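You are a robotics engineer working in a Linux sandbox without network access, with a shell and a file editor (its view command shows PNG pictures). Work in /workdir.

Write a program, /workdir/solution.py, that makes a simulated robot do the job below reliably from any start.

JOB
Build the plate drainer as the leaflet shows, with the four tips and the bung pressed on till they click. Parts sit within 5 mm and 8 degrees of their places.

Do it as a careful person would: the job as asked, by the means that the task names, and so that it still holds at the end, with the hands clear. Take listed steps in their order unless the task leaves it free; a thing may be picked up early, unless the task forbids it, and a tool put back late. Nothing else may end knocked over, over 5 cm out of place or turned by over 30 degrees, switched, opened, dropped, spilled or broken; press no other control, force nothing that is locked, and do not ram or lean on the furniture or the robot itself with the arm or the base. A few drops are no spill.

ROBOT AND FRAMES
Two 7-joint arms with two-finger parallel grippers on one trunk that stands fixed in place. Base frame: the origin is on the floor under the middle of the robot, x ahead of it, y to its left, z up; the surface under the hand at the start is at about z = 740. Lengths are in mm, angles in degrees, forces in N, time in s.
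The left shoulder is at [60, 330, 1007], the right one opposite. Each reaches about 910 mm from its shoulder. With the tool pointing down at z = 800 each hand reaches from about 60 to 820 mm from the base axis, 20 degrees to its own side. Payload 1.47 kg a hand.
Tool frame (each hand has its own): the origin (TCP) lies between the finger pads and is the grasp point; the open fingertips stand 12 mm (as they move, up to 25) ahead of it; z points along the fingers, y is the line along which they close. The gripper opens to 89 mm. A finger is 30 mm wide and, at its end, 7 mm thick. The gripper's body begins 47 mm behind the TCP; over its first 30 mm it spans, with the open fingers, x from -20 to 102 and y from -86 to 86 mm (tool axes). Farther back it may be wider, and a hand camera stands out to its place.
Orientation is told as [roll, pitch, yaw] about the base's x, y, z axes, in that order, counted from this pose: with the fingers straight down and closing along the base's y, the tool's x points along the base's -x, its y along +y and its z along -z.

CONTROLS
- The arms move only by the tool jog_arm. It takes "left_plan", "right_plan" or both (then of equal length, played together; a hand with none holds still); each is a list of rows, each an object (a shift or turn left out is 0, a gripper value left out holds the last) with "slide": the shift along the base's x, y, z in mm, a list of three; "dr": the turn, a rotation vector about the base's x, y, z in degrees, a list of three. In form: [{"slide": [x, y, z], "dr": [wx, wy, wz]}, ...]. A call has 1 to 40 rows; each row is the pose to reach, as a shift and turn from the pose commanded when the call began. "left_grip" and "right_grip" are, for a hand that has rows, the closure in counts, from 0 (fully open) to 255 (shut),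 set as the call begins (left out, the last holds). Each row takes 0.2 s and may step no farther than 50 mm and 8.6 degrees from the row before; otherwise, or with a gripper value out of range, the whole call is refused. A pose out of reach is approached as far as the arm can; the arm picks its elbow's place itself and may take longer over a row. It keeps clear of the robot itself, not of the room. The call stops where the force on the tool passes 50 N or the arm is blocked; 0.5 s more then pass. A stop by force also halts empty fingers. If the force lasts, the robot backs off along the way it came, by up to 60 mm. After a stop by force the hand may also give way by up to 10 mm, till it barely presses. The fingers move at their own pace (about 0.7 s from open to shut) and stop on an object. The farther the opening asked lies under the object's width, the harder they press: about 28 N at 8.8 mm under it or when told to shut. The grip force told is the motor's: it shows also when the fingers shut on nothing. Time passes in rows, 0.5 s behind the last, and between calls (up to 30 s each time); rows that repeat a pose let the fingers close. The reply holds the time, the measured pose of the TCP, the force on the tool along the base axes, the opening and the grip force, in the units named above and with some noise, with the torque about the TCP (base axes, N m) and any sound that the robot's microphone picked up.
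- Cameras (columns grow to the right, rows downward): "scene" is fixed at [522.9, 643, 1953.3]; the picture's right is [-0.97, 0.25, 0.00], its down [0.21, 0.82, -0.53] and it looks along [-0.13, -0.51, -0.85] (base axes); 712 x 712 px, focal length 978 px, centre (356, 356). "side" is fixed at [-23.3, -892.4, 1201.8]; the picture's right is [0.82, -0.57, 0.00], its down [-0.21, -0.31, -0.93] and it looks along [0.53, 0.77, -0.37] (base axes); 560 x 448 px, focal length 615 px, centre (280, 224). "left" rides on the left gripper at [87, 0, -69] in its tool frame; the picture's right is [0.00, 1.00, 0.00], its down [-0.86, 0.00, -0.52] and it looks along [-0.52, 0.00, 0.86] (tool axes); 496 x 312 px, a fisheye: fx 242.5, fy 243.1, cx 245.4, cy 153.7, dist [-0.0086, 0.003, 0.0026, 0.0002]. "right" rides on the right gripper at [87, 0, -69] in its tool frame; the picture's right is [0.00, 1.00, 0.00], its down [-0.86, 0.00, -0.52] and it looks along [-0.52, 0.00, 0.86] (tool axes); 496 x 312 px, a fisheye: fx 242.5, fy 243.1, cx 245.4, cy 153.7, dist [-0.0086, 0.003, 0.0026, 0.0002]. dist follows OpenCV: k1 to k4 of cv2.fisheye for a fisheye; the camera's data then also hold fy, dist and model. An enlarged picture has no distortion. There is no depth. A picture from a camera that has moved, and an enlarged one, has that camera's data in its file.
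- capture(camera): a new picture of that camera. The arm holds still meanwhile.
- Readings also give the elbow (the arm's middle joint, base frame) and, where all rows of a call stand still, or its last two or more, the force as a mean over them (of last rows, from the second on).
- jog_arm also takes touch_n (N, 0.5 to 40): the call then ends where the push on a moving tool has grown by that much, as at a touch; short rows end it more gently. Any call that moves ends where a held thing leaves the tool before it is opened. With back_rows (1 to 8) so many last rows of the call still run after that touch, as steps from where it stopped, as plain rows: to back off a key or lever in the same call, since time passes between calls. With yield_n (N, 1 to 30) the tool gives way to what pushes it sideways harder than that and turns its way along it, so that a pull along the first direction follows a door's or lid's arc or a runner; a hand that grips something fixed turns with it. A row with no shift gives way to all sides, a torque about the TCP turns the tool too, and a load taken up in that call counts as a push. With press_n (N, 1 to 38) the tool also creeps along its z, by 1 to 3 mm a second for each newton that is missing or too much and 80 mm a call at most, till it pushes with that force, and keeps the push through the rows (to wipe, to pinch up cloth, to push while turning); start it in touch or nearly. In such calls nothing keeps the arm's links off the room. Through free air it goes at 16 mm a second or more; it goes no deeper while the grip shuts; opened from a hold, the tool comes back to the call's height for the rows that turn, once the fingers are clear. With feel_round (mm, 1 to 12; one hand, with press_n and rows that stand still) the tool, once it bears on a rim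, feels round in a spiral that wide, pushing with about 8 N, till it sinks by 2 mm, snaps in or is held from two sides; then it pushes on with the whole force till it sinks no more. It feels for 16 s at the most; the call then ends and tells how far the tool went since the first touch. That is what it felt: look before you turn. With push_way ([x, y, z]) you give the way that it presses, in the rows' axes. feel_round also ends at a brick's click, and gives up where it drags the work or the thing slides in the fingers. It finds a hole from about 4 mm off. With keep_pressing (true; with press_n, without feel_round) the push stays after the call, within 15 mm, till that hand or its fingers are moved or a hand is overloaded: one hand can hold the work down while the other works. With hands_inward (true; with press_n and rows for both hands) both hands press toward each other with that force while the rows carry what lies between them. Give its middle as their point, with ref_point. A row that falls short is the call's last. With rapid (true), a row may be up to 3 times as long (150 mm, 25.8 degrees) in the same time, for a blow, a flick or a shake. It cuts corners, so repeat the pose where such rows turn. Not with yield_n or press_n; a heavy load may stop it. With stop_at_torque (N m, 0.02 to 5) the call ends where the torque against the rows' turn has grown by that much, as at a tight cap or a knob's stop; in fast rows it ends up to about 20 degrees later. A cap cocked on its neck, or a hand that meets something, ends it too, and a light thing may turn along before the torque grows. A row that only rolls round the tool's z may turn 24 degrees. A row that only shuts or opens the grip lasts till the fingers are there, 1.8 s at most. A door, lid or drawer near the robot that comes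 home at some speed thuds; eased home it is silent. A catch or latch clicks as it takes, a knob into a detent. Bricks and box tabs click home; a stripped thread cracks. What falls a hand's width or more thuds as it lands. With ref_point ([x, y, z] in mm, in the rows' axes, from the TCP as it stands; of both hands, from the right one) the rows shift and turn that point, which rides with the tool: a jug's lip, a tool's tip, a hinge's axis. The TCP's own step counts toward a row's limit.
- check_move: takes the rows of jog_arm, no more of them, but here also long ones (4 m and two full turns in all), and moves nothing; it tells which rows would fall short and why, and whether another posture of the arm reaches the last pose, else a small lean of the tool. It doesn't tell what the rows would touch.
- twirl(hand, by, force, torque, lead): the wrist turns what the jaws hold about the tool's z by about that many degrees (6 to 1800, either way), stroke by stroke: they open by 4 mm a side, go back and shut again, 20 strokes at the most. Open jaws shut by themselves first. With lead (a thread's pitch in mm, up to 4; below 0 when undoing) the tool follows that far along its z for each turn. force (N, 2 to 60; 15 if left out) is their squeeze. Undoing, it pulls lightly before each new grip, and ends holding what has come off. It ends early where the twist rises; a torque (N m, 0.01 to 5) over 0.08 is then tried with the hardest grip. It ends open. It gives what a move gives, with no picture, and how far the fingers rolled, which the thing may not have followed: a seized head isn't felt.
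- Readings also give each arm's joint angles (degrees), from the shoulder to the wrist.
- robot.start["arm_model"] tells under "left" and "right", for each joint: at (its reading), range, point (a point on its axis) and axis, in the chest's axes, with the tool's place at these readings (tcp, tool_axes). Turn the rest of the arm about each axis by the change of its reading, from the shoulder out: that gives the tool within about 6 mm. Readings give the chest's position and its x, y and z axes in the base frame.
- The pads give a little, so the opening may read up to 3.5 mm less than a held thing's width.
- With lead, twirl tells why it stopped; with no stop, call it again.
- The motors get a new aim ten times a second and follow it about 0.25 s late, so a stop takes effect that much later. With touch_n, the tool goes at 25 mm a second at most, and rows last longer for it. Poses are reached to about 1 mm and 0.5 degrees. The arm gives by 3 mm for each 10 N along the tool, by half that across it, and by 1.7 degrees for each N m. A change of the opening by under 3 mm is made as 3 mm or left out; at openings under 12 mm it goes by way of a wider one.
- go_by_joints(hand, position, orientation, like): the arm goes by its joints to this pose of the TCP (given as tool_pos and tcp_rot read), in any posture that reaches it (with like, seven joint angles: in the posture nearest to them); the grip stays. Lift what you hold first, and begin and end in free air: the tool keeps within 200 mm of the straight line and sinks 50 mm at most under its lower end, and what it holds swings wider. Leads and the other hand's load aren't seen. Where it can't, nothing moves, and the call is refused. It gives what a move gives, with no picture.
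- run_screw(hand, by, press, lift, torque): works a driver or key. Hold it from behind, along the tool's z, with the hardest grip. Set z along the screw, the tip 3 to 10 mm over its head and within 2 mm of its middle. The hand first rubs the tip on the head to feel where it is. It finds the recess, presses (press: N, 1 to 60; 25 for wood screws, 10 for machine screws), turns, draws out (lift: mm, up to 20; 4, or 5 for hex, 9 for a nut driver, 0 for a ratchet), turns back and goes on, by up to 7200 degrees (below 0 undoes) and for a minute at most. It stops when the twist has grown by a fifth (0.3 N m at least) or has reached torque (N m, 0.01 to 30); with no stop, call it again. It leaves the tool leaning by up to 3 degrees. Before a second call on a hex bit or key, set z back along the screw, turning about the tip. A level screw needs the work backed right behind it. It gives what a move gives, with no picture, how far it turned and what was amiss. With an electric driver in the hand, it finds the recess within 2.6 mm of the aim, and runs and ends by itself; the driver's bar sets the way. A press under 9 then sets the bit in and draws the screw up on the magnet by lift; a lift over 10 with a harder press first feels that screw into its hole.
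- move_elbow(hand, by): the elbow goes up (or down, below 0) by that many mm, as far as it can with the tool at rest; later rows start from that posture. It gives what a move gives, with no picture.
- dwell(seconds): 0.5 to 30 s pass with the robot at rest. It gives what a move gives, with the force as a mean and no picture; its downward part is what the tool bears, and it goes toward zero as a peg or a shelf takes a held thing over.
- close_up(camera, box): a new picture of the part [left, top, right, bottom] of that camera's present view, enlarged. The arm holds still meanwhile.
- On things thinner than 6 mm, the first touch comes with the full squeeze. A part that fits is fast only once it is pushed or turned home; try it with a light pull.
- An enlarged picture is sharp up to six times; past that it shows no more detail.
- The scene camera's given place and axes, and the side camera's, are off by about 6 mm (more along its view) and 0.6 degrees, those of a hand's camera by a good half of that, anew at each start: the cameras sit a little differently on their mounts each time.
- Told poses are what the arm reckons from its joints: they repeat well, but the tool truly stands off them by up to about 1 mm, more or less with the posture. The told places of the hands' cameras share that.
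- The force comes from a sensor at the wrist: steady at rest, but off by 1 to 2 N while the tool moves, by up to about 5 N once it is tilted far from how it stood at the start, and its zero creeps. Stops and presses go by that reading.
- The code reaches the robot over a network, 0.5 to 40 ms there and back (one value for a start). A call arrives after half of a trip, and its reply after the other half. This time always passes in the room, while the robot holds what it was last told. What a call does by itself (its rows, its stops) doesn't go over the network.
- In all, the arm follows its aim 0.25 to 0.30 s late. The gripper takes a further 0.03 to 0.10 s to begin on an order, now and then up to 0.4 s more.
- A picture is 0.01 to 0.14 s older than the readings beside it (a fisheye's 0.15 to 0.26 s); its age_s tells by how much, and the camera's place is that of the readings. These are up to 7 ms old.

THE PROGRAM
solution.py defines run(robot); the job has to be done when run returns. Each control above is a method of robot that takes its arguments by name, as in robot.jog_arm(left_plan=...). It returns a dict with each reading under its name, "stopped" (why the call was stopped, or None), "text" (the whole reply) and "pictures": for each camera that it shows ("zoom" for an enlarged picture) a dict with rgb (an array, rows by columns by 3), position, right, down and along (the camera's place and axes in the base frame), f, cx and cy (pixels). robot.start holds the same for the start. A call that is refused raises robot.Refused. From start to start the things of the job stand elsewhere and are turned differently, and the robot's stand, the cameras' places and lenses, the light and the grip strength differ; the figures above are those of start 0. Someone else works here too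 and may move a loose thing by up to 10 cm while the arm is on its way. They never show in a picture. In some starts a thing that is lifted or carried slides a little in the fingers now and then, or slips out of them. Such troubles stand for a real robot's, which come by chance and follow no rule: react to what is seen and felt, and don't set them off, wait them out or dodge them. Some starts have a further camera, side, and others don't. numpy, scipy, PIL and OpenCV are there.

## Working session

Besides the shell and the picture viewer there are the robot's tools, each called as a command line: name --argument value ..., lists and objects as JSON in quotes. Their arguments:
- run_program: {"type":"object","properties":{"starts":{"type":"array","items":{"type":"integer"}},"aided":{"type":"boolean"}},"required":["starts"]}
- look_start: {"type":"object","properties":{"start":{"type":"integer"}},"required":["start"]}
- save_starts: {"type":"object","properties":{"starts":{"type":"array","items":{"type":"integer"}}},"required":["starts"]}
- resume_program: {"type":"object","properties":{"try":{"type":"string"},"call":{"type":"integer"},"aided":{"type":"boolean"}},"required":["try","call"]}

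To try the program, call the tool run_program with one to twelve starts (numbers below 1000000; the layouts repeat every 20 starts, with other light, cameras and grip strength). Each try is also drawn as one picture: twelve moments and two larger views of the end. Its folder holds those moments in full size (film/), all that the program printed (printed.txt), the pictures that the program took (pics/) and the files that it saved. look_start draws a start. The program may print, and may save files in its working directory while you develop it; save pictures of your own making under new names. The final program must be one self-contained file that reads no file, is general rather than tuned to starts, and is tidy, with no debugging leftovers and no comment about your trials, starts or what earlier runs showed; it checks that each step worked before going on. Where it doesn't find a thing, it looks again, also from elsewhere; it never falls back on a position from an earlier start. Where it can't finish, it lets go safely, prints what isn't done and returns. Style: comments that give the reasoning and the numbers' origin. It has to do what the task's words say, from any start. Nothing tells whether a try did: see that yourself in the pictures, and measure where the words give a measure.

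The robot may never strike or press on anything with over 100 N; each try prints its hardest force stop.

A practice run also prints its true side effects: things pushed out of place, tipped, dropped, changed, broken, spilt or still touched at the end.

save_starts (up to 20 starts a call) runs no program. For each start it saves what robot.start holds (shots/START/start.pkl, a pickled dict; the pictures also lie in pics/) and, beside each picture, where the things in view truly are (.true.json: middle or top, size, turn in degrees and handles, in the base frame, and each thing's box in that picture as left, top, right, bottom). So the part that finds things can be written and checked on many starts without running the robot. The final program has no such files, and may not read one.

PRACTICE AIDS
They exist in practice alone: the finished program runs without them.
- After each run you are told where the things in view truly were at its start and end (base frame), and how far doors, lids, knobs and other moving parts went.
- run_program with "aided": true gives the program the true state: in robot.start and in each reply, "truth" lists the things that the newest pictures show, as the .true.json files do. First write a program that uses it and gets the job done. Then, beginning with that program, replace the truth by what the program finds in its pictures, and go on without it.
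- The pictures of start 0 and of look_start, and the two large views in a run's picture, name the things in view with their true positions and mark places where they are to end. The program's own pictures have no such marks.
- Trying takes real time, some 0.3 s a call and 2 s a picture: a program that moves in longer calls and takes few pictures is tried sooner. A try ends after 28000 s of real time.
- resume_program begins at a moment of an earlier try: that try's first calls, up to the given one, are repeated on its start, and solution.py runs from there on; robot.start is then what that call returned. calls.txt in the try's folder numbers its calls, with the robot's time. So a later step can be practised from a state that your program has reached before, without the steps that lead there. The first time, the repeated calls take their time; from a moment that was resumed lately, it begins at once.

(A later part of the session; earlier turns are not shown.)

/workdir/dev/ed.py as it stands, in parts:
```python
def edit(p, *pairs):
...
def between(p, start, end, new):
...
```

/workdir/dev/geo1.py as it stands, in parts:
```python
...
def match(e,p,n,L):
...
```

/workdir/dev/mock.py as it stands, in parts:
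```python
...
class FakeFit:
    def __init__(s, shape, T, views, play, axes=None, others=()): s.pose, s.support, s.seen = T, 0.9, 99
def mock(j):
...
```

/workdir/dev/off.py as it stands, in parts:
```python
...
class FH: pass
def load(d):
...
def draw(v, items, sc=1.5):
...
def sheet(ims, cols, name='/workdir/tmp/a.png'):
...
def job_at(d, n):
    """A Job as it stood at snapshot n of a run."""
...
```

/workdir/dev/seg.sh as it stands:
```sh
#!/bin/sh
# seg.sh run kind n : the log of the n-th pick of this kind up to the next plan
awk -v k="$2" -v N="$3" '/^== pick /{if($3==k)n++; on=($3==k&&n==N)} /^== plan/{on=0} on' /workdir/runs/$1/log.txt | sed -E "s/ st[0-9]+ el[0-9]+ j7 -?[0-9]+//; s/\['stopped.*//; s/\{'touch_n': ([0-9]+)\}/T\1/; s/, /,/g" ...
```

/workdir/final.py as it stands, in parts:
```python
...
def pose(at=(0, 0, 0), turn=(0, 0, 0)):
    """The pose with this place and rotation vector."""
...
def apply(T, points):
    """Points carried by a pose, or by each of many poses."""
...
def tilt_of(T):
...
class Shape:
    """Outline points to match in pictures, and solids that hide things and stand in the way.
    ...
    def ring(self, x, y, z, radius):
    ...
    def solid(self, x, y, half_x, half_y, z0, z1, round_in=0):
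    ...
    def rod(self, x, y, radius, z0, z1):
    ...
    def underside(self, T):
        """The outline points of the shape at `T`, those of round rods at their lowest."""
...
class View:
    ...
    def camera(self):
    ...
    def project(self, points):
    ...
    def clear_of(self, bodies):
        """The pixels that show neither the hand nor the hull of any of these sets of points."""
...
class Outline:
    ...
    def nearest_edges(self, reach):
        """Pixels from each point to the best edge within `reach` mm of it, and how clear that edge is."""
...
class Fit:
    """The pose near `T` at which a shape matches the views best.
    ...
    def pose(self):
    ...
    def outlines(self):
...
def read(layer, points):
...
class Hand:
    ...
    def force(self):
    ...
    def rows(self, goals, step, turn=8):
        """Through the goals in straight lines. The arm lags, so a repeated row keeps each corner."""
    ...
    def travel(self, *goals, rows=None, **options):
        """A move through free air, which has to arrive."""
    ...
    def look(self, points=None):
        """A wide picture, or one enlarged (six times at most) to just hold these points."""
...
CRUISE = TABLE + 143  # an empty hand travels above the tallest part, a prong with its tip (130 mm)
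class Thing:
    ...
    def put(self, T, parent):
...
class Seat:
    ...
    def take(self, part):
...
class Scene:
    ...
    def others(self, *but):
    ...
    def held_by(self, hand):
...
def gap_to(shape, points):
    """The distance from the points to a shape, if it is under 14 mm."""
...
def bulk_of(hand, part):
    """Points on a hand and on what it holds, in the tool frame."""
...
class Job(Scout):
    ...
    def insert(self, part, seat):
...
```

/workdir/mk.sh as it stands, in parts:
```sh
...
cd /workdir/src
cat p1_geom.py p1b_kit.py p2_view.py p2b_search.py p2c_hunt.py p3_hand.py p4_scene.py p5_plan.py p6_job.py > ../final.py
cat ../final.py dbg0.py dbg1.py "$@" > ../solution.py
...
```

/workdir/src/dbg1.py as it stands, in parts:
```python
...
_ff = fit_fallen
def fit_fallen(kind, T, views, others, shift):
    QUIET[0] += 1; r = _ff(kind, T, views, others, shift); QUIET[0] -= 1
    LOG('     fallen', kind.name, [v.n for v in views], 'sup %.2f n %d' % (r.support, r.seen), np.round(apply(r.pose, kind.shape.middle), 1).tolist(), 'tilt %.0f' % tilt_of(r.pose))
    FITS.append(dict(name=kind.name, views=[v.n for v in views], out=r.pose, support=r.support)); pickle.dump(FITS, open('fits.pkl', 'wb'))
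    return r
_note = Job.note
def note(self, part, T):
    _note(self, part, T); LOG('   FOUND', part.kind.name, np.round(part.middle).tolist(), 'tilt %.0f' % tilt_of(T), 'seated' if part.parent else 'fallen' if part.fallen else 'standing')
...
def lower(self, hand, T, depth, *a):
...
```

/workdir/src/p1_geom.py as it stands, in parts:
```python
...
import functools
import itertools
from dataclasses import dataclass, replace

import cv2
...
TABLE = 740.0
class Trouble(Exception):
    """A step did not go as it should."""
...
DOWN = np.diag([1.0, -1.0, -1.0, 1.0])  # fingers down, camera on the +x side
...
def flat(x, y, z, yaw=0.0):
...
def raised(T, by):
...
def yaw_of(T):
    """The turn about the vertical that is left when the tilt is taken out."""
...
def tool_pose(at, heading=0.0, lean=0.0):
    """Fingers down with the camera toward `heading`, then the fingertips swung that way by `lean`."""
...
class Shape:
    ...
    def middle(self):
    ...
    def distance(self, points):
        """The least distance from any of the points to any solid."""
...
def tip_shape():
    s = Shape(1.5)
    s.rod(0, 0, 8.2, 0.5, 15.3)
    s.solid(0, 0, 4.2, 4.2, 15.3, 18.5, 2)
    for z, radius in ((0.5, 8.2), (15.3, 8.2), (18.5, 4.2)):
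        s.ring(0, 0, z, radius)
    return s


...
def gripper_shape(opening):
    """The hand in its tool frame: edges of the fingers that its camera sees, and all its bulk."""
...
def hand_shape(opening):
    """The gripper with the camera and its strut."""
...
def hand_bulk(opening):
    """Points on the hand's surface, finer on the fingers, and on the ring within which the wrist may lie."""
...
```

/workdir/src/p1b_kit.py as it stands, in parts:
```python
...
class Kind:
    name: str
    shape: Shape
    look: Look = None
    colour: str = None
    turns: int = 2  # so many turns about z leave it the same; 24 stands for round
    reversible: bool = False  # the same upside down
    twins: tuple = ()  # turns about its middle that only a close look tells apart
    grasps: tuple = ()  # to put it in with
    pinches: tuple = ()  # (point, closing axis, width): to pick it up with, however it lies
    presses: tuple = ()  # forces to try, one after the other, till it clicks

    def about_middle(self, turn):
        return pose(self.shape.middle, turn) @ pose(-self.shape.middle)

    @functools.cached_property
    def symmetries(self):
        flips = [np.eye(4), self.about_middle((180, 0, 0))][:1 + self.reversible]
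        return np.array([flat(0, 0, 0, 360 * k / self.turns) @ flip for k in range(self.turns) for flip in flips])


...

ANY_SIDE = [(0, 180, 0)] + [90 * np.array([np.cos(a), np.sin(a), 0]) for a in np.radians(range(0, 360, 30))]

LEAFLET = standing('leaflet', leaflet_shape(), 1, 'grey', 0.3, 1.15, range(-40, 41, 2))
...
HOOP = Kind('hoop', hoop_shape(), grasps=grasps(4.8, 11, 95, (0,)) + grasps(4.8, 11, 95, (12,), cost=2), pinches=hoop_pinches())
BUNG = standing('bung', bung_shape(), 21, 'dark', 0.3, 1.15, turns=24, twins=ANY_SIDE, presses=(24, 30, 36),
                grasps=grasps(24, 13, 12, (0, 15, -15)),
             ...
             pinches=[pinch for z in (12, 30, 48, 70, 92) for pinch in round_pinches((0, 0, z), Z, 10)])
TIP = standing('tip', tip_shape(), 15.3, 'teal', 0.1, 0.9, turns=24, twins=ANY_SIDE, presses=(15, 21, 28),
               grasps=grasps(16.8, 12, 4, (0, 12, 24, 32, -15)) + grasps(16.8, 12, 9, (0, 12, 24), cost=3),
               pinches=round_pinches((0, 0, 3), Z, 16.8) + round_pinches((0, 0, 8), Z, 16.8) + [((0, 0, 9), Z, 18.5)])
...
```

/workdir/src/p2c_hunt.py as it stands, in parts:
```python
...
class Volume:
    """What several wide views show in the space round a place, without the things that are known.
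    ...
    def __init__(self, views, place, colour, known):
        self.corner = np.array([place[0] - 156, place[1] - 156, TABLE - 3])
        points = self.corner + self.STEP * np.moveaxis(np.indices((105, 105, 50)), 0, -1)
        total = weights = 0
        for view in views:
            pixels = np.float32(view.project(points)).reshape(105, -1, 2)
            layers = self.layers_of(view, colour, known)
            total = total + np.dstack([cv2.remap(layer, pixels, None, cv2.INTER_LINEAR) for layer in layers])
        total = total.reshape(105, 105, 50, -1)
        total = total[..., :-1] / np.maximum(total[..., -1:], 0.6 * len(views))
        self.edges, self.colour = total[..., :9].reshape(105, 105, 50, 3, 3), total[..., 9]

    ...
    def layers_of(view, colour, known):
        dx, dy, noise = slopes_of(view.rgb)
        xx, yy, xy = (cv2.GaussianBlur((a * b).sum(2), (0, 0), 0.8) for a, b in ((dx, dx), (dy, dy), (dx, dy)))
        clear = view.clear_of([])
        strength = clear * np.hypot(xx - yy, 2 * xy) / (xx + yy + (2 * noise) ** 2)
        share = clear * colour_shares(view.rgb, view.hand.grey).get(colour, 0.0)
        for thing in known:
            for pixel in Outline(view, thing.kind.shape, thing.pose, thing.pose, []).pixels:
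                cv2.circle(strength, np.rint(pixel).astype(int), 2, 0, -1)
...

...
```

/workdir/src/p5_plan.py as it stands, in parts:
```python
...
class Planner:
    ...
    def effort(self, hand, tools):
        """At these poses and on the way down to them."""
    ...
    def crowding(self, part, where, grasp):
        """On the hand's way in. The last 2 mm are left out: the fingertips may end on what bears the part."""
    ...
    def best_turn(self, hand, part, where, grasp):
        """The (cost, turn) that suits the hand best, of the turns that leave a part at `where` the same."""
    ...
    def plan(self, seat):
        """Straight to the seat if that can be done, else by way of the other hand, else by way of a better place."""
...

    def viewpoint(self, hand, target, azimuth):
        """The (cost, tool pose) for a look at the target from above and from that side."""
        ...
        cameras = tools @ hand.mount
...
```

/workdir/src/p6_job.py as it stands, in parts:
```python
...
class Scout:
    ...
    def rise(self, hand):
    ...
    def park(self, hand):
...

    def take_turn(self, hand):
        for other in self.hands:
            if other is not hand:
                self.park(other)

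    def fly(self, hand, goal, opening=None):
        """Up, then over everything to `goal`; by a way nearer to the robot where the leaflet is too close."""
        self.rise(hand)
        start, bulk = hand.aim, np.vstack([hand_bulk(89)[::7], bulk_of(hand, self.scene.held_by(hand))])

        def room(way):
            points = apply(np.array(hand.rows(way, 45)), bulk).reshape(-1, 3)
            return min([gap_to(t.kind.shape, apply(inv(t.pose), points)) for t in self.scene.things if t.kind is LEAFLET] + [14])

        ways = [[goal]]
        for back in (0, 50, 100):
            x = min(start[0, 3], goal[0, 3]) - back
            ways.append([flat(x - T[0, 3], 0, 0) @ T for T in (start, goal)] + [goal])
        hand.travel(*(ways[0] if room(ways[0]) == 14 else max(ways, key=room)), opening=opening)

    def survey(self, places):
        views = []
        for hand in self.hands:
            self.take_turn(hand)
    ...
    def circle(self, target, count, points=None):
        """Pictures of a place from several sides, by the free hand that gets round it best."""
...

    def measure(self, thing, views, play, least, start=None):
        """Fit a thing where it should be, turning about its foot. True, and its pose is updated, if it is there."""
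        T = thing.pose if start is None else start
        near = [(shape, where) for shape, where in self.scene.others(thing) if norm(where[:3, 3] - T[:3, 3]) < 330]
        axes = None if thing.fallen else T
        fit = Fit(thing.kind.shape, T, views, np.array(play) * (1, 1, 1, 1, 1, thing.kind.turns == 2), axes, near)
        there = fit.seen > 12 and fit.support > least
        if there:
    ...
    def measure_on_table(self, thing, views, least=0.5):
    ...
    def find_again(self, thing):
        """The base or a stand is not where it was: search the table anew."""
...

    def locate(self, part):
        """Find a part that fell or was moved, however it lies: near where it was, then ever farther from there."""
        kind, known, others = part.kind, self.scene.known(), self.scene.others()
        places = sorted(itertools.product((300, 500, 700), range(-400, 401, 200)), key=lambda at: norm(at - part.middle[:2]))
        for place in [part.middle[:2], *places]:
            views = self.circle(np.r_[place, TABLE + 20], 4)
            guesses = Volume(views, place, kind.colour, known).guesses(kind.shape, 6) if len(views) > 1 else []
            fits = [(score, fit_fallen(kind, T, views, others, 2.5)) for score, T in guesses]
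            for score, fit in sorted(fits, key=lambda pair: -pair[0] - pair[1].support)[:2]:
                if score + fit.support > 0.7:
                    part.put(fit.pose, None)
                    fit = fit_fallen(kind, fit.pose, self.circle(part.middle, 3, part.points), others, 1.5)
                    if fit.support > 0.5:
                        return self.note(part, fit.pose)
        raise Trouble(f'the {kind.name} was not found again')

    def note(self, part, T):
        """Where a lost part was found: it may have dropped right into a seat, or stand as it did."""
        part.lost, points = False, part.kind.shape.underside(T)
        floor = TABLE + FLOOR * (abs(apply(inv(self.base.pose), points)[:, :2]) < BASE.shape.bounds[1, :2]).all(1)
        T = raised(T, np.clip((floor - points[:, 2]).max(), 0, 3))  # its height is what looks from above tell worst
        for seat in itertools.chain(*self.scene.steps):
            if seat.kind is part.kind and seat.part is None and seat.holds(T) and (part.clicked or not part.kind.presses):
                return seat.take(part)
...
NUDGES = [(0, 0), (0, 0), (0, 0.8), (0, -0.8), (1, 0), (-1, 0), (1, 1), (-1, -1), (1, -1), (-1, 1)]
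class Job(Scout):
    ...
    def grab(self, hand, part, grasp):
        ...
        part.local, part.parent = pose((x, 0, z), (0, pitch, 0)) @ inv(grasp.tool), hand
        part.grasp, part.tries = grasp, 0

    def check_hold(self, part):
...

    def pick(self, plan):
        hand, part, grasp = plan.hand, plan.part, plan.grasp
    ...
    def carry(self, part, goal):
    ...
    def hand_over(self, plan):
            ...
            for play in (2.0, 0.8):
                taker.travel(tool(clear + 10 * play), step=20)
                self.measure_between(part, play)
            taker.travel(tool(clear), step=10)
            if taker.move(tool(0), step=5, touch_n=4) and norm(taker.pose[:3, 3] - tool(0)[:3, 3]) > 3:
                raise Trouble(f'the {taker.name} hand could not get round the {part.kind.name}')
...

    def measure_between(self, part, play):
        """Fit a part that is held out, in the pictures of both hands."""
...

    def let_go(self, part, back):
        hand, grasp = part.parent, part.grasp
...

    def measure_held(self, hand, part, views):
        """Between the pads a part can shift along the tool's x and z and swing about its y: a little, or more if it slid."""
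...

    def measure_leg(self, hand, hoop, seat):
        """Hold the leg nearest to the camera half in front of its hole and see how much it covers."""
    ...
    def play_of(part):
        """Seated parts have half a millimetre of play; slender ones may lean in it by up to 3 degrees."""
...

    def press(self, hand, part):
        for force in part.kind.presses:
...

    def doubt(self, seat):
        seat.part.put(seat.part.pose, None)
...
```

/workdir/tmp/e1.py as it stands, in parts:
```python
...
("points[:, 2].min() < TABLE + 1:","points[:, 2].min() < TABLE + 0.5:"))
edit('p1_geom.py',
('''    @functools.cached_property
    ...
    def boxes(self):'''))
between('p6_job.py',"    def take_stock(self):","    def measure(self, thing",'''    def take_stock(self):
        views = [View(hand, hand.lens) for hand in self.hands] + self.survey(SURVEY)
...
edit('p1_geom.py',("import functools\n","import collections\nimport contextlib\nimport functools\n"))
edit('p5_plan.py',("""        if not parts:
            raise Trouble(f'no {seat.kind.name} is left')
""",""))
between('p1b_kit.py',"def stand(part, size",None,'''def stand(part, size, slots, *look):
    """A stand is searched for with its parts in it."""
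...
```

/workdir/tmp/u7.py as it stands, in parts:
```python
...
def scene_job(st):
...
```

```bash
cd /workdir; dev/seg.sh 018_start2 divider 1 | cut -c1-150 | head -48; dev/seg.sh 018_start0 divider 3 | grep -E "fit|LOWER" | cut -c1-100;  grep -h "look v.*insert divider" runs/018_start2/log.txt runs/018_start0/log.txt | awk '{printf "%s ", $2}'
```

```text
== pick divider t=610
   r t615.0 n21 [459.4,-408.5,909.1] hd-74 ln0 miss [-0.5,0.2,-0.1,0.3,-0.1,0.1] F [-0.4,0.0,0.3] op 16.7  
   r t615.8 n1 [459.3,-409.4,908.9] hd-74 ln0 miss [0.4,0.5,0.1,0.2,-0.1,-0.0] F [-0.1,-0.7,-0.2] op 16.7  
     fit divider stand [125] sup 0.70 n 75 [-0.2,1.4,-0.0,-0.0,0.0,-0.3]
     fit divider [126] sup 0.96 n 181 [-0.1,0.4,0.0,0.2,-0.1,-0.0]
   r t617.3 n4 [459.1,-408.8,881.1] hd-74 ln0 miss [-0.8,-0.8,-0.0,-0.2,-0.1,-0.3] F [-0.7,0.0,-0.4] op 16.7  
   r t619.4 n8 [458.4,-409.7,857.1] hd-74 ln0 miss [-0.1,0.0,0.0,0.2,0.2,0.1] F [-0.4,-0.1,0.0] op 16.7 T4 
   r t620.5 n2 [458.4,-409.7,857.1] hd-74 ln0 miss [-0.0,0.0,0.0,0.1,0.1,0.1] F [-0.3,0.1,0.0] op 4.0  
== insert divider t=620
   r t625.7 n21 [483.0,-269.2,962.7] hd28 ln0 miss [-0.2,0.4,0.2,-0.1,-0.2,-0.0] F [-0.2,-0.4,-0.2] op 4.0  
   r t628.7 n12 [534.1,-209.7,963.5] hd91 ln0 miss [-0.3,-0.0,0.1,0.1,0.2,0.2] F [-0.4,-0.3,0.0] op 4.0  
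     fit base [127] sup 0.75 n 331 [0.5,-0.4,0.4,0.0,0.0,0.1]
     fit holder [128,129] sup 0.87 n 257 [0.2,-0.3,-0.2,-0.1,-0.1,-0.1]
     fit divider [128,129] sup 0.94 n 174 [-0.3,-0.1,-0.5,-0.0,-0.2,0.0]
     fit divider [128,129] sup 0.96 n 174 [-1.1,-0.1,-0.9,0.0,0.4,0.0]
   r t630.4 n3 [534.3,-210.3,954.8] hd91 ln0 miss [-0.4,-0.1,-0.1,0.1,-0.0,-0.3] F [-0.7,0.2,-0.3] op 4.0  
   r t631.5 n3 [534.1,-209.4,949.8] hd91 ln0 miss [0.5,-0.3,-0.1,0.1,-0.0,-0.3] F [-0.3,0.1,-0.2] op 4.0  
   r t632.6 n25 [534.5,-209.9,947.9] hd91 ln0 miss [0.7,0.1,-86.7,0.1,-0.0,0.2] F [-0.7,0.1,0.3] op 4.0 T3 
   LOWER touched True left 83.7 of 82.5
   r t633.9 n24 [534.8,-209.6,947.9] hd91 ln1 miss [1.0,0.4,-86.7,-0.4,0.1,0.2] F [-0.3,0.1,0.3] op 4.0 T6 
   LOWER touched True left 83.7 of 82.5
   r t635.7 n24 [534.3,-209.8,943.9] hd91 ln0 miss [0.7,-0.1,-82.7,0.1,-0.0,-0.3] F [-0.8,0.1,0.8] op 4.0 T6 
   LOWER touched True left 79.7 of 82.5
   r t636.8 n3 [534.1,-210.2,962.3] hd91 ln0 miss [-0.3,-0.3,0.4,0.1,-0.0,0.1] F [-0.4,-0.1,-0.2] op 4.0  
     fit base [130] sup 0.75 n 328 [-0.0,-0.2,0.4,0.0,0.0,0.1]
     fit holder [131,132] sup 0.86 n 259 [-0.3,-0.3,-0.1,0.0,-0.1,-0.1]
     fit divider [131,132] sup 0.96 n 210 [-0.1,0.0,-0.4,0.4,0.1,0.1]
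     fit divider [131,132] sup 0.96 n 208 [-0.8,0.0,-0.4,0.4,0.6,0.1]
   r t638.5 n3 [533.2,-210.4,954.3] hd91 ln1 miss [-0.2,-0.6,-0.1,0.0,0.3,0.2] F [0.0,-0.1,0.2] op 4.0  
   r t639.6 n3 [533.5,-210.5,948.9] hd91 ln1 miss [-0.3,-0.3,0.3,-0.2,-0.2,-0.3] F [-0.4,0.0,-0.1] op 4.0  
   r t640.8 n25 [533.6,-210.3,948.0] hd91 ln1 miss [0.4,0.4,-87.3,-0.2,-0.1,-0.1] F [-0.8,-0.4,0.5] op 4.0 T3 
   LOWER touched True left 84.3 of 82.5
   r t642.7 n25 [534.0,-210.4,943.3] hd91 ln0 miss [0.3,0.8,-82.6,0.0,-0.0,0.2] F [-0.7,0.3,-0.1] op 4.0 T6 
   LOWER touched True left 79.6 of 82.5
   r t648.1 n22 [534.2,-209.7,864.1] hd91 ln0 miss [0.5,0.4,-3.4,0.0,-0.1,0.1] F [-0.8,-0.5,1.6] op 4.0 T6 
   LOWER touched True left 0.4 of 82.5
   r t649.2 n2 [534.2,-209.6,864.1] hd91 ln0 miss [0.1,0.0,0.0,0.0,0.0,-0.0] F [-0.7,-0.2,0.5] op 16.0  
   r t650.8 n5 [534.3,-209.4,893.7] hd91 ln0 miss [0.2,0.1,0.4,0.0,0.0,-0.0] F [-0.7,-0.2,0.1] op 16.0  
   r t651.7 n2 [533.9,-209.8,908.8] hd91 ln0 miss [-0.3,-0.4,0.3,0.0,0.0,-0.0] F [-0.6,0.2,0.2] op 16.0  
     fit divider [133] sup 0.94 n 133 [0.0,0.1,0.0,0.2,-0.0,-0.1]
     fit divider stand [143] sup 0.83 n 89 [0.4,0.3,0.1,0.0,0.0,-0.2]
     fit divider [144] sup 0.95 n 181 [0.0,-0.0,0.0,0.1,-0.2,-0.3]
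     fit base [145] sup 0.72 n 300 [-0.9,-0.2,-0.0,-0.0,0.1,0.4]
     fit holder [146,147] sup 0.88 n 257 [-0.5,-0.4,0.2,0.1,-0.0,-0.3]
     fit divider [146,147] sup 0.96 n 211 [-0.2,0.1,-0.4,0.0,0.0,0.0]
     fit divider [146,147] sup 0.96 n 212 [1.1,0.0,-2.3,0.0,-0.4,0.0]
   LOWER touched True left 84.7 of 82.5
   LOWER touched True left 84.8 of 82.5
   LOWER touched True left 80.9 of 82.5
     fit base [148] sup 0.72 n 305 [0.5,0.3,-0.1,-0.0,0.1,-0.2]
     fit holder [149,150] sup 0.87 n 256 [0.1,-0.0,-0.1,-0.1,0.0,-0.2]
     fit divider [149,150] sup 0.94 n 213 [0.1,0.0,-0.2,0.4,-0.0,-0.0]
     fit divider [149,150] sup 0.94 n 213 [1.2,-0.0,-1.8,0.4,-0.4,-0.0]
   LOWER touched True left 81.2 of 82.5
   LOWER touched True left 80.8 of 82.5
   LOWER touched True left 1.2 of 82.5
     fit divider [151] sup 0.94 n 133 [-0.0,0.9,0.0,0.1,-0.0,-0.1]
v127 v128 v129 v130 v131 v132 v133 v136 v137 v138 v139 v139 v140 v141 v142 v145 v146 v147 v148 v149 v150 v151 
```

```bash
cd /workdir; python3 dev/sf.py 018_start2 1.0 3 128 129 133; cp tmp/a.png tmp/b1.png; python3 dev/sf.py 018_start0 1.0 3 146 147 151; cp tmp/a.png tmp/b2.png; python3 mont.py tmp/a.png 1 1 tmp/b1.png tmp/b2.png
```

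```text
(no output)
```

View /workdir/tmp/a.png

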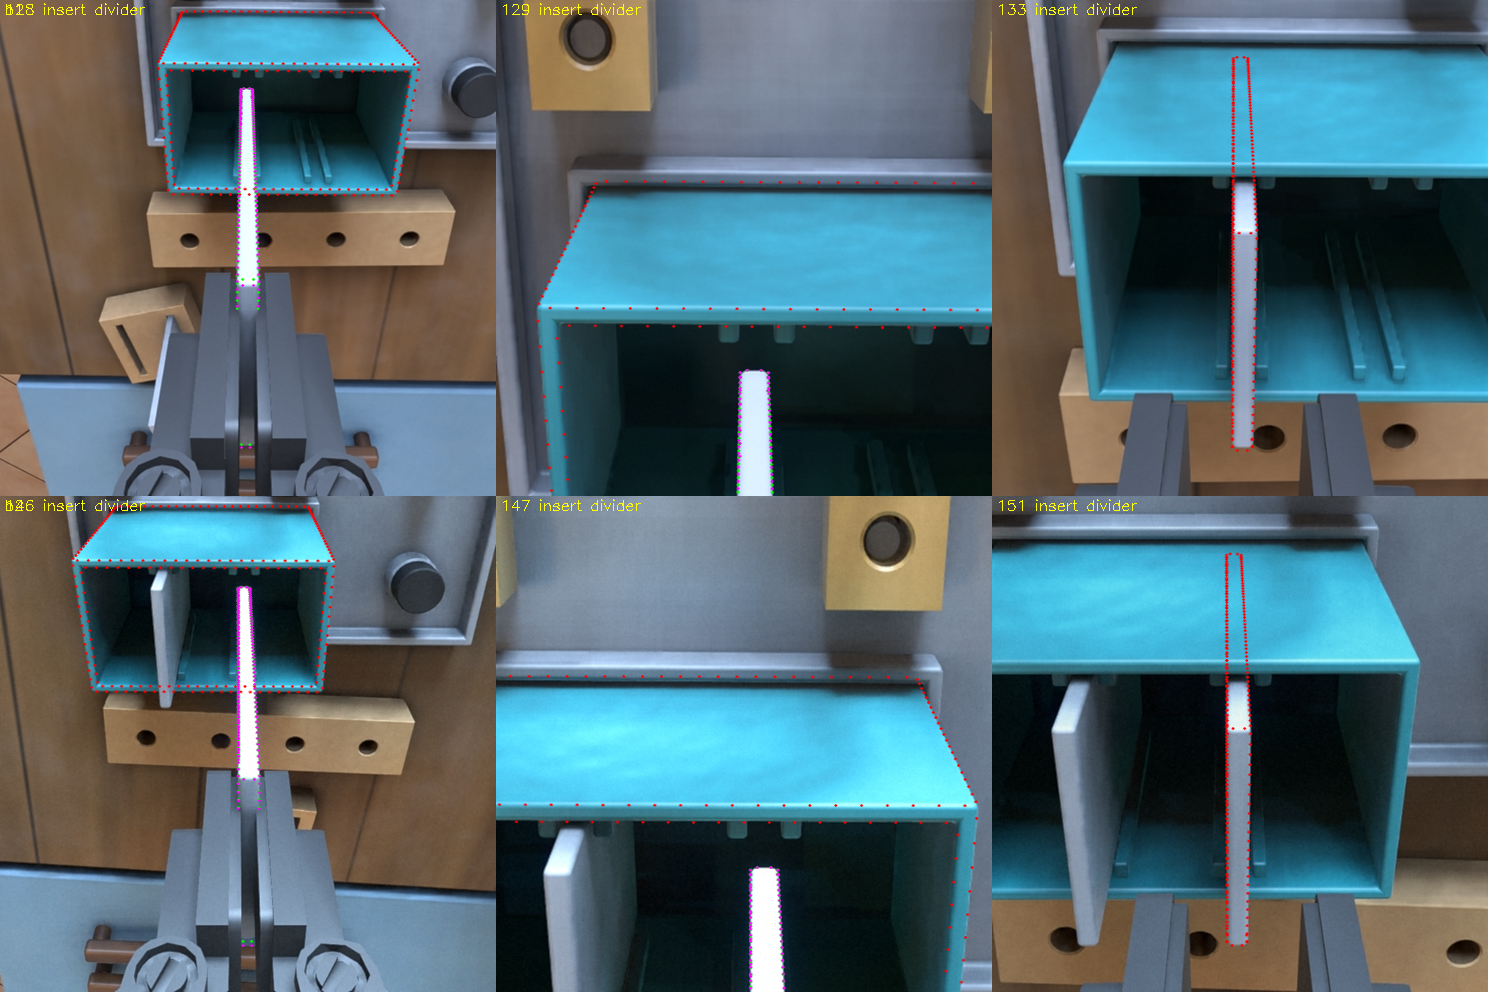

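```bash
cd /workdir; cat > tmp/t1.py <<'EOF'
import sys; sys.path.insert(0,'dev')
from off import *
H,V=load('runs/018_start5'); 
L=pickle.load(open('runs/018_start5/views.pkl','rb'))
for v in V: v.hand=FH(); v.hand.mount=v.e['mount']
j,S=job_at('runs/018_start5',17); oth=j.scene.others()
def mk(h=1.6,rb=6.7,rh=3.7,zc=15.3,zt=18.5,rt=4.2,R=8.2):
    s=Shape(1.5); s.rod(0,0,R,h,zc); s.solid(0,0,rt,rt,zc,zt,2); s.solid(0,0,rb,rb,0,h,2)
    for z,r in ((0,rh),(0,rb),(h,R),(zc,R),(zt,rt)): s.ring(0,0,z,r)
    return s
vs=[V[n] for n in (161,162,168,169,175,176,182,183)]
s=mk(); best=None
for tilt in (120,150):
  for a in range(0,360,30):
    T=pose((654,-79.7,756),tilt*np.array([np.cos(np.radians(a)),np.sin(np.radians(a)),0]))@pose((0,0,-9))
    f=Fit(s,T,vs[:3],(1.5,1.5,1.5,10,10,0),None,oth)
    if best is None or f.support>best.support: best=f
T=best.pose
for k in range(2): f=Fit(s,T,vs,(1,1,1,3,3,0),None,oth); T=f.pose
print(f.support,tilt_of(T),apply(T,s.middle), s.underside(T)[:,2].min())
ims=[]
for v in vs:
    q=v.project(apply(T,s.middle)); im=draw(v,[(s,T)],3); x,y=(q*3).astype(int); ims.append(cv2.copyMakeBorder(im,200,200,200,200,0)[y+15:y+385,x+15:x+385])
sheet(ims,4)
EOF
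python3 tmp/t1.py
```

```text
0.6177820729434228 142.37936835152664 [654.92 -79.12 755.83] 745.9459092475408
```

View /workdir/tmp/a.png

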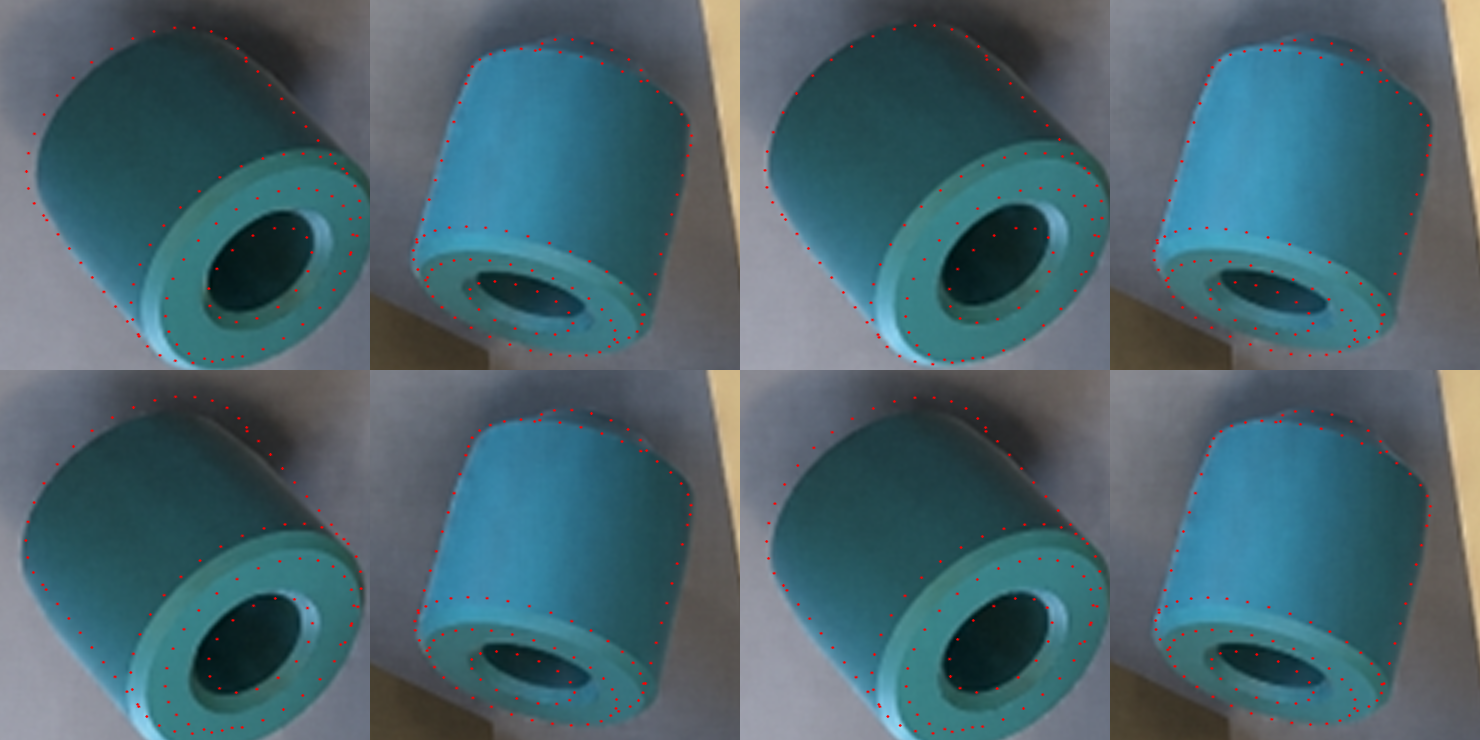

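```bash
cd /workdir; cat >> tmp/t1.py <<'EOF'
def mk2(h=0.8,zh=0.8,rh=3.5,zc=15.3,zt=18.5,rt=4.2,R=8.2):
    s=Shape(1.5); s.rod(0,0,R,h,zc); s.solid(0,0,rt,rt,zc,zt,2)
    for z,r in ((zh,rh),(h,R),(zc,R),(zt,rt)): s.ring(0,0,z,r)
    return s
def resid(s):
    out=[]
    for v in vs[:6]:
        f=Fit(s,T,[v],(.6,.6,.6,3,3,0),None,oth); o=f.outlines()[0]; off,cl=o.nearest_edges(0.7); out.append(np.mean(cl/(1+(off/o.scale/0.25)**2)))
    return np.mean(out)
p=dict(h=0.8,zh=0.8,rh=3.5,zc=15.3,zt=18.5,rt=4.2,R=8.2)
for it in range(2):
  for k in ('h','zh','rh','R'):
    r={d:resid(mk2(**{**p,k:p[k]+d})) for d in (-.6,-.3,0,.3,.6)}; d=max(r,key=r.get); p[k]+=d; print(k,round(p[k],2),round(r[d],3))
EOF
python3 tmp/t1.py
```

```text
0.6177820729434228 142.37936835152664 [654.92 -79.12 755.83] 745.9459092475408
h 0.8 0.663
zh 0.8 0.663
rh 3.5 0.663
R 8.2 0.663
h 0.8 0.663
zh 0.8 0.663
rh 3.5 0.663
R 8.2 0.663
```

```bash
cd /workdir; grep -h "heard" runs/018_start5/log.txt | sed 's/.*\[.heard/heard/' | sort | uniq -c; python3 - <<'EOF'
import pickle,glob,collections,numpy as np,re
S=collections.defaultdict(list)
for d in glob.glob('/workdir/runs/018_*'):
    L=open(d+'/log.txt').read().split('\n'); tag=''
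    for a,b in zip(L,L[1:]):
        if a.startswith('== '): tag=a.split()[1]
        m=re.match(r' +fit (\w+( stand)?) \[.*\] sup (\S+) n (\d+)',a)
        if m and tag in('insert','pick'):
            pair=b.split('sup')[0]==a.split('sup')[0] and m[1] in a and ('== ' not in b)
            S[tag,m[1]].append(float(m[3]))
for k,v in sorted(S.items()): print(k,len(v),np.round(np.percentile(v,[0,5,25,50,75]),2))
EOF
```

```text
      1 heard: pop']
      5 heard: snap']
      1 heard: thud']
('insert', 'base') 123 [0.57 0.7  0.75 0.79 0.83]
('insert', 'bung') 12 [0.65 0.66 0.7  0.76 0.81]
('insert', 'divider') 22 [0.93 0.93 0.94 0.96 0.96]
('insert', 'holder') 17 [0.84 0.84 0.86 0.88 0.91]
('insert', 'hoop') 90 [0.53 0.67 0.76 0.81 0.83]
('insert', 'prong') 68 [0.67 0.83 0.89 0.91 0.92]
('insert', 'rail') 144 [0.79 0.87 0.9  0.92 0.94]
('insert', 'tip') 56 [0.19 0.36 0.79 0.81 0.86]
('pick', 'bung') 8 [0.8  0.8  0.82 0.88 0.92]
('pick', 'divider') 6 [0.95 0.95 0.95 0.96 0.96]
('pick', 'divider stand') 6 [0.68 0.68 0.71 0.76 0.82]
('pick', 'holder') 6 [0.85 0.86 0.9  0.94 0.95]
('pick', 'hoop') 24 [0.78 0.8  0.85 0.88 0.91]
('pick', 'hoop stand') 24 [0.66 0.67 0.74 0.84 0.87]
('pick', 'prong') 16 [0.84 0.86 0.89 0.91 0.92]
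('pick', 'prong stand') 16 [0.82 0.84 0.87 0.95 0.96]
('pick', 'rail') 16 [0.94 0.94 0.96 0.98 0.98]
('pick', 'tip') 32 [0.89 0.9  0.91 0.92 0.93]
```

```bash
cd /workdir; cat > tmp/e2.py <<'EOF'
import sys; sys.path.insert(0,'dev')
from ed import *
edit('p1_geom.py',
("""    s.rod(0, 0, 8.2, 0.5, 15.3)
    s.solid(0, 0, 4.2, 4.2, 15.3, 18.5, 2)
    for z, radius in ((0.5, 8.2), (15.3, 8.2), (18.5, 4.2)):""","""    s.rod(0, 0, 8.2, 0.8, 15.3)
    s.solid(0, 0, 4.2, 4.2, 15.3, 18.5, 2)
    for z, radius in ((0.8, 3.5), (0.8, 8.2), (15.3, 8.2), (18.5, 4.2)):"""))
edit('p1b_kit.py',
("    presses: tuple = ()  # forces to try, one after the other, till it clicks","    press: float = 0.0  # the force that makes it click"),
("presses=(24, 30, 36)","press=24"),("presses=(15, 21, 28)","press=15"),
("ANY_SIDE = [(0, 180, 0)] + [90 * np.array([np.cos(a), np.sin(a), 0]) for a in np.radians(range(0, 360, 30))]",
 "ANY_SIDE = [(0, 180, 0)] + [tilt * flat(0, 0, 0, way)[:3, 0] for tilt in (55, 90, 140) for way in range(0, 360, 30)]"))
edit('p2c_hunt.py',
("        clear = view.clear_of([])\n","        clear = view.clear_of([thing.points for thing in known if thing.kind is LEAFLET])  # it pictures all the parts\n"),
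("        total = weights = 0\n","        total = 0\n"))
between('p2c_hunt.py',"def fit_fallen(",None,'''def fit_fallen(kind, T, views, others, shift, twins=()):
    """The best fit near `T`, of the part itself and of each of these other ways to lie."""
    shape = kind.shape
    if twins is ANY_SIDE:
        T = pose(apply(T, shape.middle) - shape.middle)
    play = np.r_[(shift,) * 3, np.minimum(np.degrees(shift / shape.reach), 12)] * (1, 1, 1, 1, 1, kind.turns == 2)
    fits = [Fit(shape, T @ kind.about_middle(turn), views, play, others=others) for turn in [(0, 0, 0), *twins]]
    return max(fits, key=lambda fit: fit.support * (fit.seen > 12))
''')
edit('p5_plan.py',
('''    def viewpoint(self, hand, target, azimuth):''','''    def side_view(self, hand, part):
        """The tool pose from which a free hand sees most squarely what the other one holds, or None."""
        holder = part.parent
        tools = np.array([tool_pose((0, 0, 0), heading, lean) for heading in range(0, 360, 15) for lean in (-28, -14, 0)] * 2)
        cameras, distances = tools @ hand.mount, np.repeat([260, 330], len(tools) // 2)
        tools[:, :3, 3] = part.middle - distances[:, None] * cameras[:, :3, 2] - cameras[:, :3, 3]
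        tools[:, 2, 3] = np.maximum(tools[:, 2, 3], CRUISE + 28)
        toward_own_side = (tools[:, 1, 3] - holder.pose[1, 3]) * hand.side
        costs = hand.effort(tools) / 2 - 12 * abs(cameras[:, :3, 2] @ holder.pose[:3, 1]) + distances / 40 - toward_own_side / 40
        for T in tools[np.argsort(costs)[:np.isfinite(costs).sum()]]:
            points = apply(inv(holder.pose) @ T, hand_bulk(89))
            if self.scene.crowding(T, 89) < 2.5 and hand_shape(round(holder.opening)).distance(points[::5]) > 25:
                return T
        return None

    def viewpoint(self, hand, target, azimuth):'''))
between('p6_job.py',"    def fly(self, hand, goal","    def survey(",'''    def fly(self, hand, goal, opening=None):
        """Up, then over everything to `goal`; by a way nearer to the robot where the leaflet or the other hand is too close."""
        self.rise(hand)
        start, bulk = hand.aim, np.vstack([hand_bulk(89)[::7], bulk_of(hand, self.scene.held_by(hand))])
        tall = [(thing.kind.shape, thing.pose) for thing in self.scene.things if thing.kind is LEAFLET]
        tall.append((hand_shape(round(self.other(hand).opening)), self.other(hand).pose))

        def room(way):
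            points = apply(np.array(hand.rows(way, 45)), bulk).reshape(-1, 3)
            return min(gap_to(shape, apply(inv(T), points)) for shape, T in tall)

        ways = [[goal]]
        for back in (0, 50, 100):
            x = min(start[0, 3], goal[0, 3]) - back
            ways.append([flat(x - T[0, 3], 0, 0) @ T for T in (start, goal)] + [goal])
        hand.travel(*(ways[0] if room(ways[0]) == 14 else max(ways, key=room)), opening=opening)

''')
edit('p6_job.py',
('''    def take_turn(self, hand):
        for other in self.hands:
            if other is not hand:
                self.park(other)
''','''    def other(self, hand):
        return self.hands[hand is self.hands[0]]

    def take_turn(self, hand):
        self.park(self.other(hand))
'''),
('''        near = [(shape, where) for shape, where in self.scene.others(thing) if norm(where[:3, 3] - T[:3, 3]) < 330]
        axes = None if thing.fallen else T
        fit = Fit(thing.kind.shape, T, views, np.array(play) * (1, 1, 1, 1, 1, thing.kind.turns == 2), axes, near)
''','''        axes = None if thing.fallen else T
        fit = Fit(thing.kind.shape, T, views, np.array(play) * (1, 1, 1, 1, 1, thing.kind.turns == 2), axes, self.around(thing))
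'''),
('''    def measure(self, thing, views, play''','''    def around(self, thing):
        """The (shape, pose) of all that may hide a thing."""
        others = self.scene.others(thing) + [(gripper_shape(hand.opening), hand.pose) for hand in self.hands]
        return [(shape, T) for shape, T in others if norm(T[:3, 3] - thing.middle) < 330]

    def measure(self, thing, views, play'''),
("(part.clicked or not part.kind.presses)","(part.clicked or not part.kind.press)"),
("        part.grasp, part.tries = grasp, 0\n","        part.grasp, part.tries, part.clicked = grasp, 0, False\n"),
("""                taker.travel(tool(clear + 10 * play), step=20)
                self.measure_between(part, play)
""","""                taker.travel(tool(clear + 10 * play), step=20)
                fit = self.fit_held(part, [hand.look(part.points) for hand in self.hands], play * np.array([1, 0.5, 1, 1.5, 2, 1.5]))
                self.confirm(part, fit, 0.3)
"""))
between('p6_job.py',"    def locate(self, part):","    def note(",'''    def locate(self, part):
        """Find a part that fell or was moved, however it lies: near where it was, then ever farther from there.

        Wide pictures give guesses and enlarged ones test them. With the test's support and half the
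        guess's score, the parts come to 0.85 or more, and holes, shadows and rims to 0.7 at most.
        """
        kind, known, others = part.kind, self.scene.known(), self.scene.others()
        places = sorted(itertools.product((300, 500, 700), range(-400, 401, 200)), key=lambda at: norm(at - part.middle[:2]))
        best = (0.0, None)
        for tried, place in enumerate([part.middle[:2], *places]):
            views = self.circle(np.r_[place, TABLE + 20], 4)
            guesses = Volume(views, place, kind.colour, known).guesses(kind.shape, 6) if len(views) > 1 else []
            fits = [(score, fit_fallen(kind, T, views, others, 2.5)) for score, T in guesses]
            for score, fit in sorted(fits, key=lambda pair: -pair[0] - pair[1].support)[:2]:
                if score > 0.2 and score + fit.support > 0.7 and best[0] < 0.78:
                    close = self.circle(apply(fit.pose, kind.shape.middle), 3, apply(fit.pose, kind.shape.edges[:, :3]))
                    fit = fit_fallen(kind, fit.pose, close, others, 1.5, kind.twins)
                    best = max(best, (fit.support + score / 2, fit.pose), key=lambda pair: pair[0])
            if best[0] > 0.78 - 0.012 * tried:
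                return self.note(part, best[1])
        raise Trouble(f'the {kind.name} was not found again')

''')
between('p6_job.py',"    def measure_between(","    def let_go(","")
edit('p6_job.py',
('''    def pick(self, plan):''','''    def fit_held(self, part, views, play):
        """The play counts in the tool's axes, from between the pads."""
        return Fit(part.kind.shape, part.pose, views, play, part.parent.pose @ pose((0, 0, 17)), self.around(part))

    def confirm(self, part, fit, least):
        self.check_hold(part)
        if fit.support < least:
            raise Trouble(f'the {part.kind.name} is not in the fingers as it was')
        part.put(fit.pose, part.parent)

    def pick(self, plan):'''))
between('p6_job.py',"    def measure_held(","    def measure_leg(",'''    def measure_held(self, part, views, doubtful):
        """Between the pads a part can shift along the tool's x and z and swing about its y, which its
        own hand's camera tells worst. Where it may have slid, the other hand takes a look from the side."""
        along, helper = 0.05 if part.kind is HOOP else 1, self.other(part.parent)
        firm, slid = (along, 0.5, along, 0.8, 0.8 * along, 0.1), (4, 0.5, 4, 0.8, 5, 0.1)
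        fit = self.fit_held(part, views, firm)
        doubtful = doubtful or fit.support < 0.6 or self.fit_held(part, views, slid).support > fit.support + 0.2
        if doubtful and (side := self.planner.side_view(helper, part)) is not None:
            with contextlib.suppress(Trouble):
                self.fly(helper, side, opening=89)
                both = self.fit_held(part, [*views, helper.look(part.points)], slid)
                if abs(both.change).max() > 1.5:  # by less than that the two cameras may disagree
                    self.confirm(part, both, 0.5)
                    fit = self.fit_held(part, views, firm)
            self.park(helper)
        self.confirm(part, fit, 0.45)

    def measure_seat(self, hand, part, seat, doubtful):
        wide = hand.look()
        if not self.measure_on_table(self.base, [wide]):
            self.find_again(self.base)
            raise Trouble('the base had been moved')
        mouth = apply(raised(seat.pose, seat.depth - 8), part.kind.shape.edges[:, :3] * (1.3, 1.3, 0))
        close = [hand.look(np.vstack([part.points, mouth]))]
        if close[0].focal[0] < 800 and part.kind is not HOOP:
            eye = wide.camera[:3, 3]
            close.append(hand.look(mouth[[norm(mouth - eye, axis=1).argmin()]]))
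        for host in seat.hosts:
            if host is self.base:
                self.measure_on_table(host, [wide, *close])
            elif not self.measure(host, close, self.play_of(host), 0.35):
                raise Trouble(f'the {host.kind.name} is not in its place')
        self.measure_held(part, close, doubtful)
        if part.kind is HOOP:
            self.measure_leg(hand, part, seat)

''')
between('p6_job.py',"    def press(self, hand, part):","    def doubt(",'''    def press(self, hand, part, force):
        """Returns whether the part clicked on and has not popped off again."""
        hand.play([hand.aim] * 8, press_n=force, push_way=[0, 0, -1])
        heard = hand.state['text']
        for _ in range(6):  # the arm is a spring of 0.3 mm/N that stays wound up after a press
            if hand.force[2] > 2.5:
                hand.play([raised(hand.aim, 0.3 * hand.force[2])] * 3)
                heard += hand.state['text']
        self.check_hold(part)
        return re.findall(r'\\b(snap|click|pop)', heard)[-1:] in (['snap'], ['click'])

    def push_home(self, hand, part, T, depth, left):
        """After a first touch short of the bottom, push on a little harder for as long as that gains anything."""
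        for tries in range(5):
            before, (touched, left) = left, self.lower(hand, T, depth, 6)
            self.check_hold(part)
            if not touched or left < 3 or (tries and before - left < 1):
                break
        return left

    def insert(self, part, seat):
        hand, kind = part.parent, part.kind
        turn = self.planner.best_turn(hand, part, seat.pose, replace(part.grasp, tool=inv(part.local)))[1]
        if turn is None:
            part.tries = 2
            raise Trouble(f'the {kind.name} cannot be brought to its place as it is held')

        def tool(height, nudge=(0, 0)):
            return raised(seat.pose, height) @ flat(*nudge, 0) @ turn @ inv(part.local)

        def hover():
            """The more the hand leans, the more steeply it looks down: draw back so that the part does not hide its seat."""
            T = tool(seat.depth + 16)
            return flat(*-20 * T[:2, 2], 0) @ T

        part.fallen, part.tries = False, part.tries + 1
        self.take_turn(hand)
        self.carry(part, hover())
        for attempt, nudge in enumerate(NUDGES):
            self.measure_seat(hand, part, seat, attempt % 3 == 2)
            hand.travel(tool(seat.depth + 8, nudge), step=8)
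            hand.travel(tool(seat.depth + 3, nudge), step=5)
            touched, left = self.lower(hand, tool(0, nudge), seat.depth, 3)
            self.check_hold(part)
            if kind.press:  # no harder than need be: on a rim, 20 N roll a tip round between the pads
                part.clicked = self.press(hand, part, kind.press + 2.5 * (attempt // 2))
            elif touched and left > 3:
                left = self.push_home(hand, part, tool(0, nudge), seat.depth, left)
            if part.clicked or (not kind.press and left < min(seat.depth / 2, 9)):
                break
            hand.travel(tool(seat.depth + 10), hover(), step=15)
            self.check_hold(part)
        else:
            raise Trouble(f'the {kind.name} does not go in')
        self.let_go(part, 30)
        if part.clicked or left < 3:  # else it stays lost till a look from all sides has settled it
            seat.take(part)
            part.lost = False
            if not self.measure(part, [hand.look(part.points)], self.play_of(part), 0.3):
                self.doubt(seat)
            elif kind is HOOP:
                seat.take(part)  # it leans at the least touch

''')
edit('p1_geom.py',("import itertools\n","import itertools\nimport re\n"))
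edit('dbg1.py',("def fit_fallen(kind, T, views, others, shift):","def fit_fallen(kind, T, views, others, shift, twins=()):"),("_ff(kind, T, views, others, shift)","_ff(kind, T, views, others, shift, twins)"))
EOF
python3 tmp/e2.py; grep -n "presses" src/p*.py; sed -i 's/s.pose, s.support, s.seen = T, 0.9, 99/s.pose, s.support, s.seen, s.change = T, 0.9, 99, np.zeros(6)/' dev/mock.py; python3 tmp/v2.py 3 | tail -2
cat > tmp/t2.py <<'EOF'
import sys; sys.path.insert(0,'dev')
from off import *
H,V=load('runs/018_start5')
for v in V: v.hand=FH(); v.hand.mount=v.e['mount']
j,S=job_at('runs/018_start5',17); oth=j.scene.others()
for ns in ((161,162,163),(168,169,170),(175,176,177),(182,183,184)):
    t=time.time(); f=fit_fallen(TIP,pose((654,-79.7,746)),[V[n] for n in ns],oth,1.5,TIP.twins); print(f.support,tilt_of(f.pose),f.pose[:3,2],time.time()-t)
# side views at all seats
from u7 import scene_job
for st in (0,5,11):
    j=scene_job(st)
    for seats in j.scene.steps:
        for s in seats:
            pl=j.planner.plan(s); p=pl.part; h=pl.hand; turn=j.planner.best_turn(h,p,s.pose,pl.grasp)[1]
            T=raised(s.pose,s.depth+16)@turn@pl.grasp.tool
            h.state[h.name+'_tool_pos']=T[:3,3]; h.state[h.name+'_tcp_rot']=Rotation.from_matrix(T[:3,:3]*(-1,1,-1)).as_euler('xyz',degrees=True); h.state[h.name+'_opening']=pl.grasp.width
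            p.local,p.parent=inv(pl.grasp.tool),h; o=j.other(h); W=j.planner.side_view(o,p)
            if s in (seats[0],seats[-1]): print(st,p.kind.name,h.name[0],'hd%.0f'%yaw_of(T@DOWN), None if W is None else ((W[:3,3]-T[:3,3]).round().tolist(),'hd%.0f ln%.0f sq%.2f e%.1f'%(yaw_of(W@DOWN),tilt_of(W@DOWN),abs((W@o.mount)[:3,2]@T[:3,1]),o.effort(W))))
            s.take(p)
EOF
PYTHONPATH=tmp python3 tmp/t2.py
```

```text
divider 20 z [15, 37, 40, 101, 110]
12.513165473937988Traceback (most recent call last):
  File "/workdir/tmp/t2.py", line 2, in <module>
    from off import *
  File "/workdir/dev/off.py", line 5, in <module>
    exec(compile(build('p1_geom', 'p1b_kit', 'p2_view', 'p2b_search', 'p2c_hunt', 'p3_hand', 'p4_scene', 'p5_plan', 'p6_job'), 'lib', 'exec'))
    ~~~~^^^^^^^^^^^^^^^^^^^^^^^^^^^^^^^^^^^^^^^^^^^^^^^^^^^^^^^^^^^^^^^^^^^^^^^^^^^^^^^^^^^^^^^^^^^^^^^^^^^^^^^^^^^^^^^^^^^^^^^^^^^^^^^^^^^^^^
  File "lib", line 13, in <module>
    h = H[e['hand']] = FH(); h.name = e['hand']; h.mount = e['mount']; h.grey = np.array([128., 128, 128]); h.told = e['mount']
    
ModuleNotFoundError: No module named 'cv2'
```

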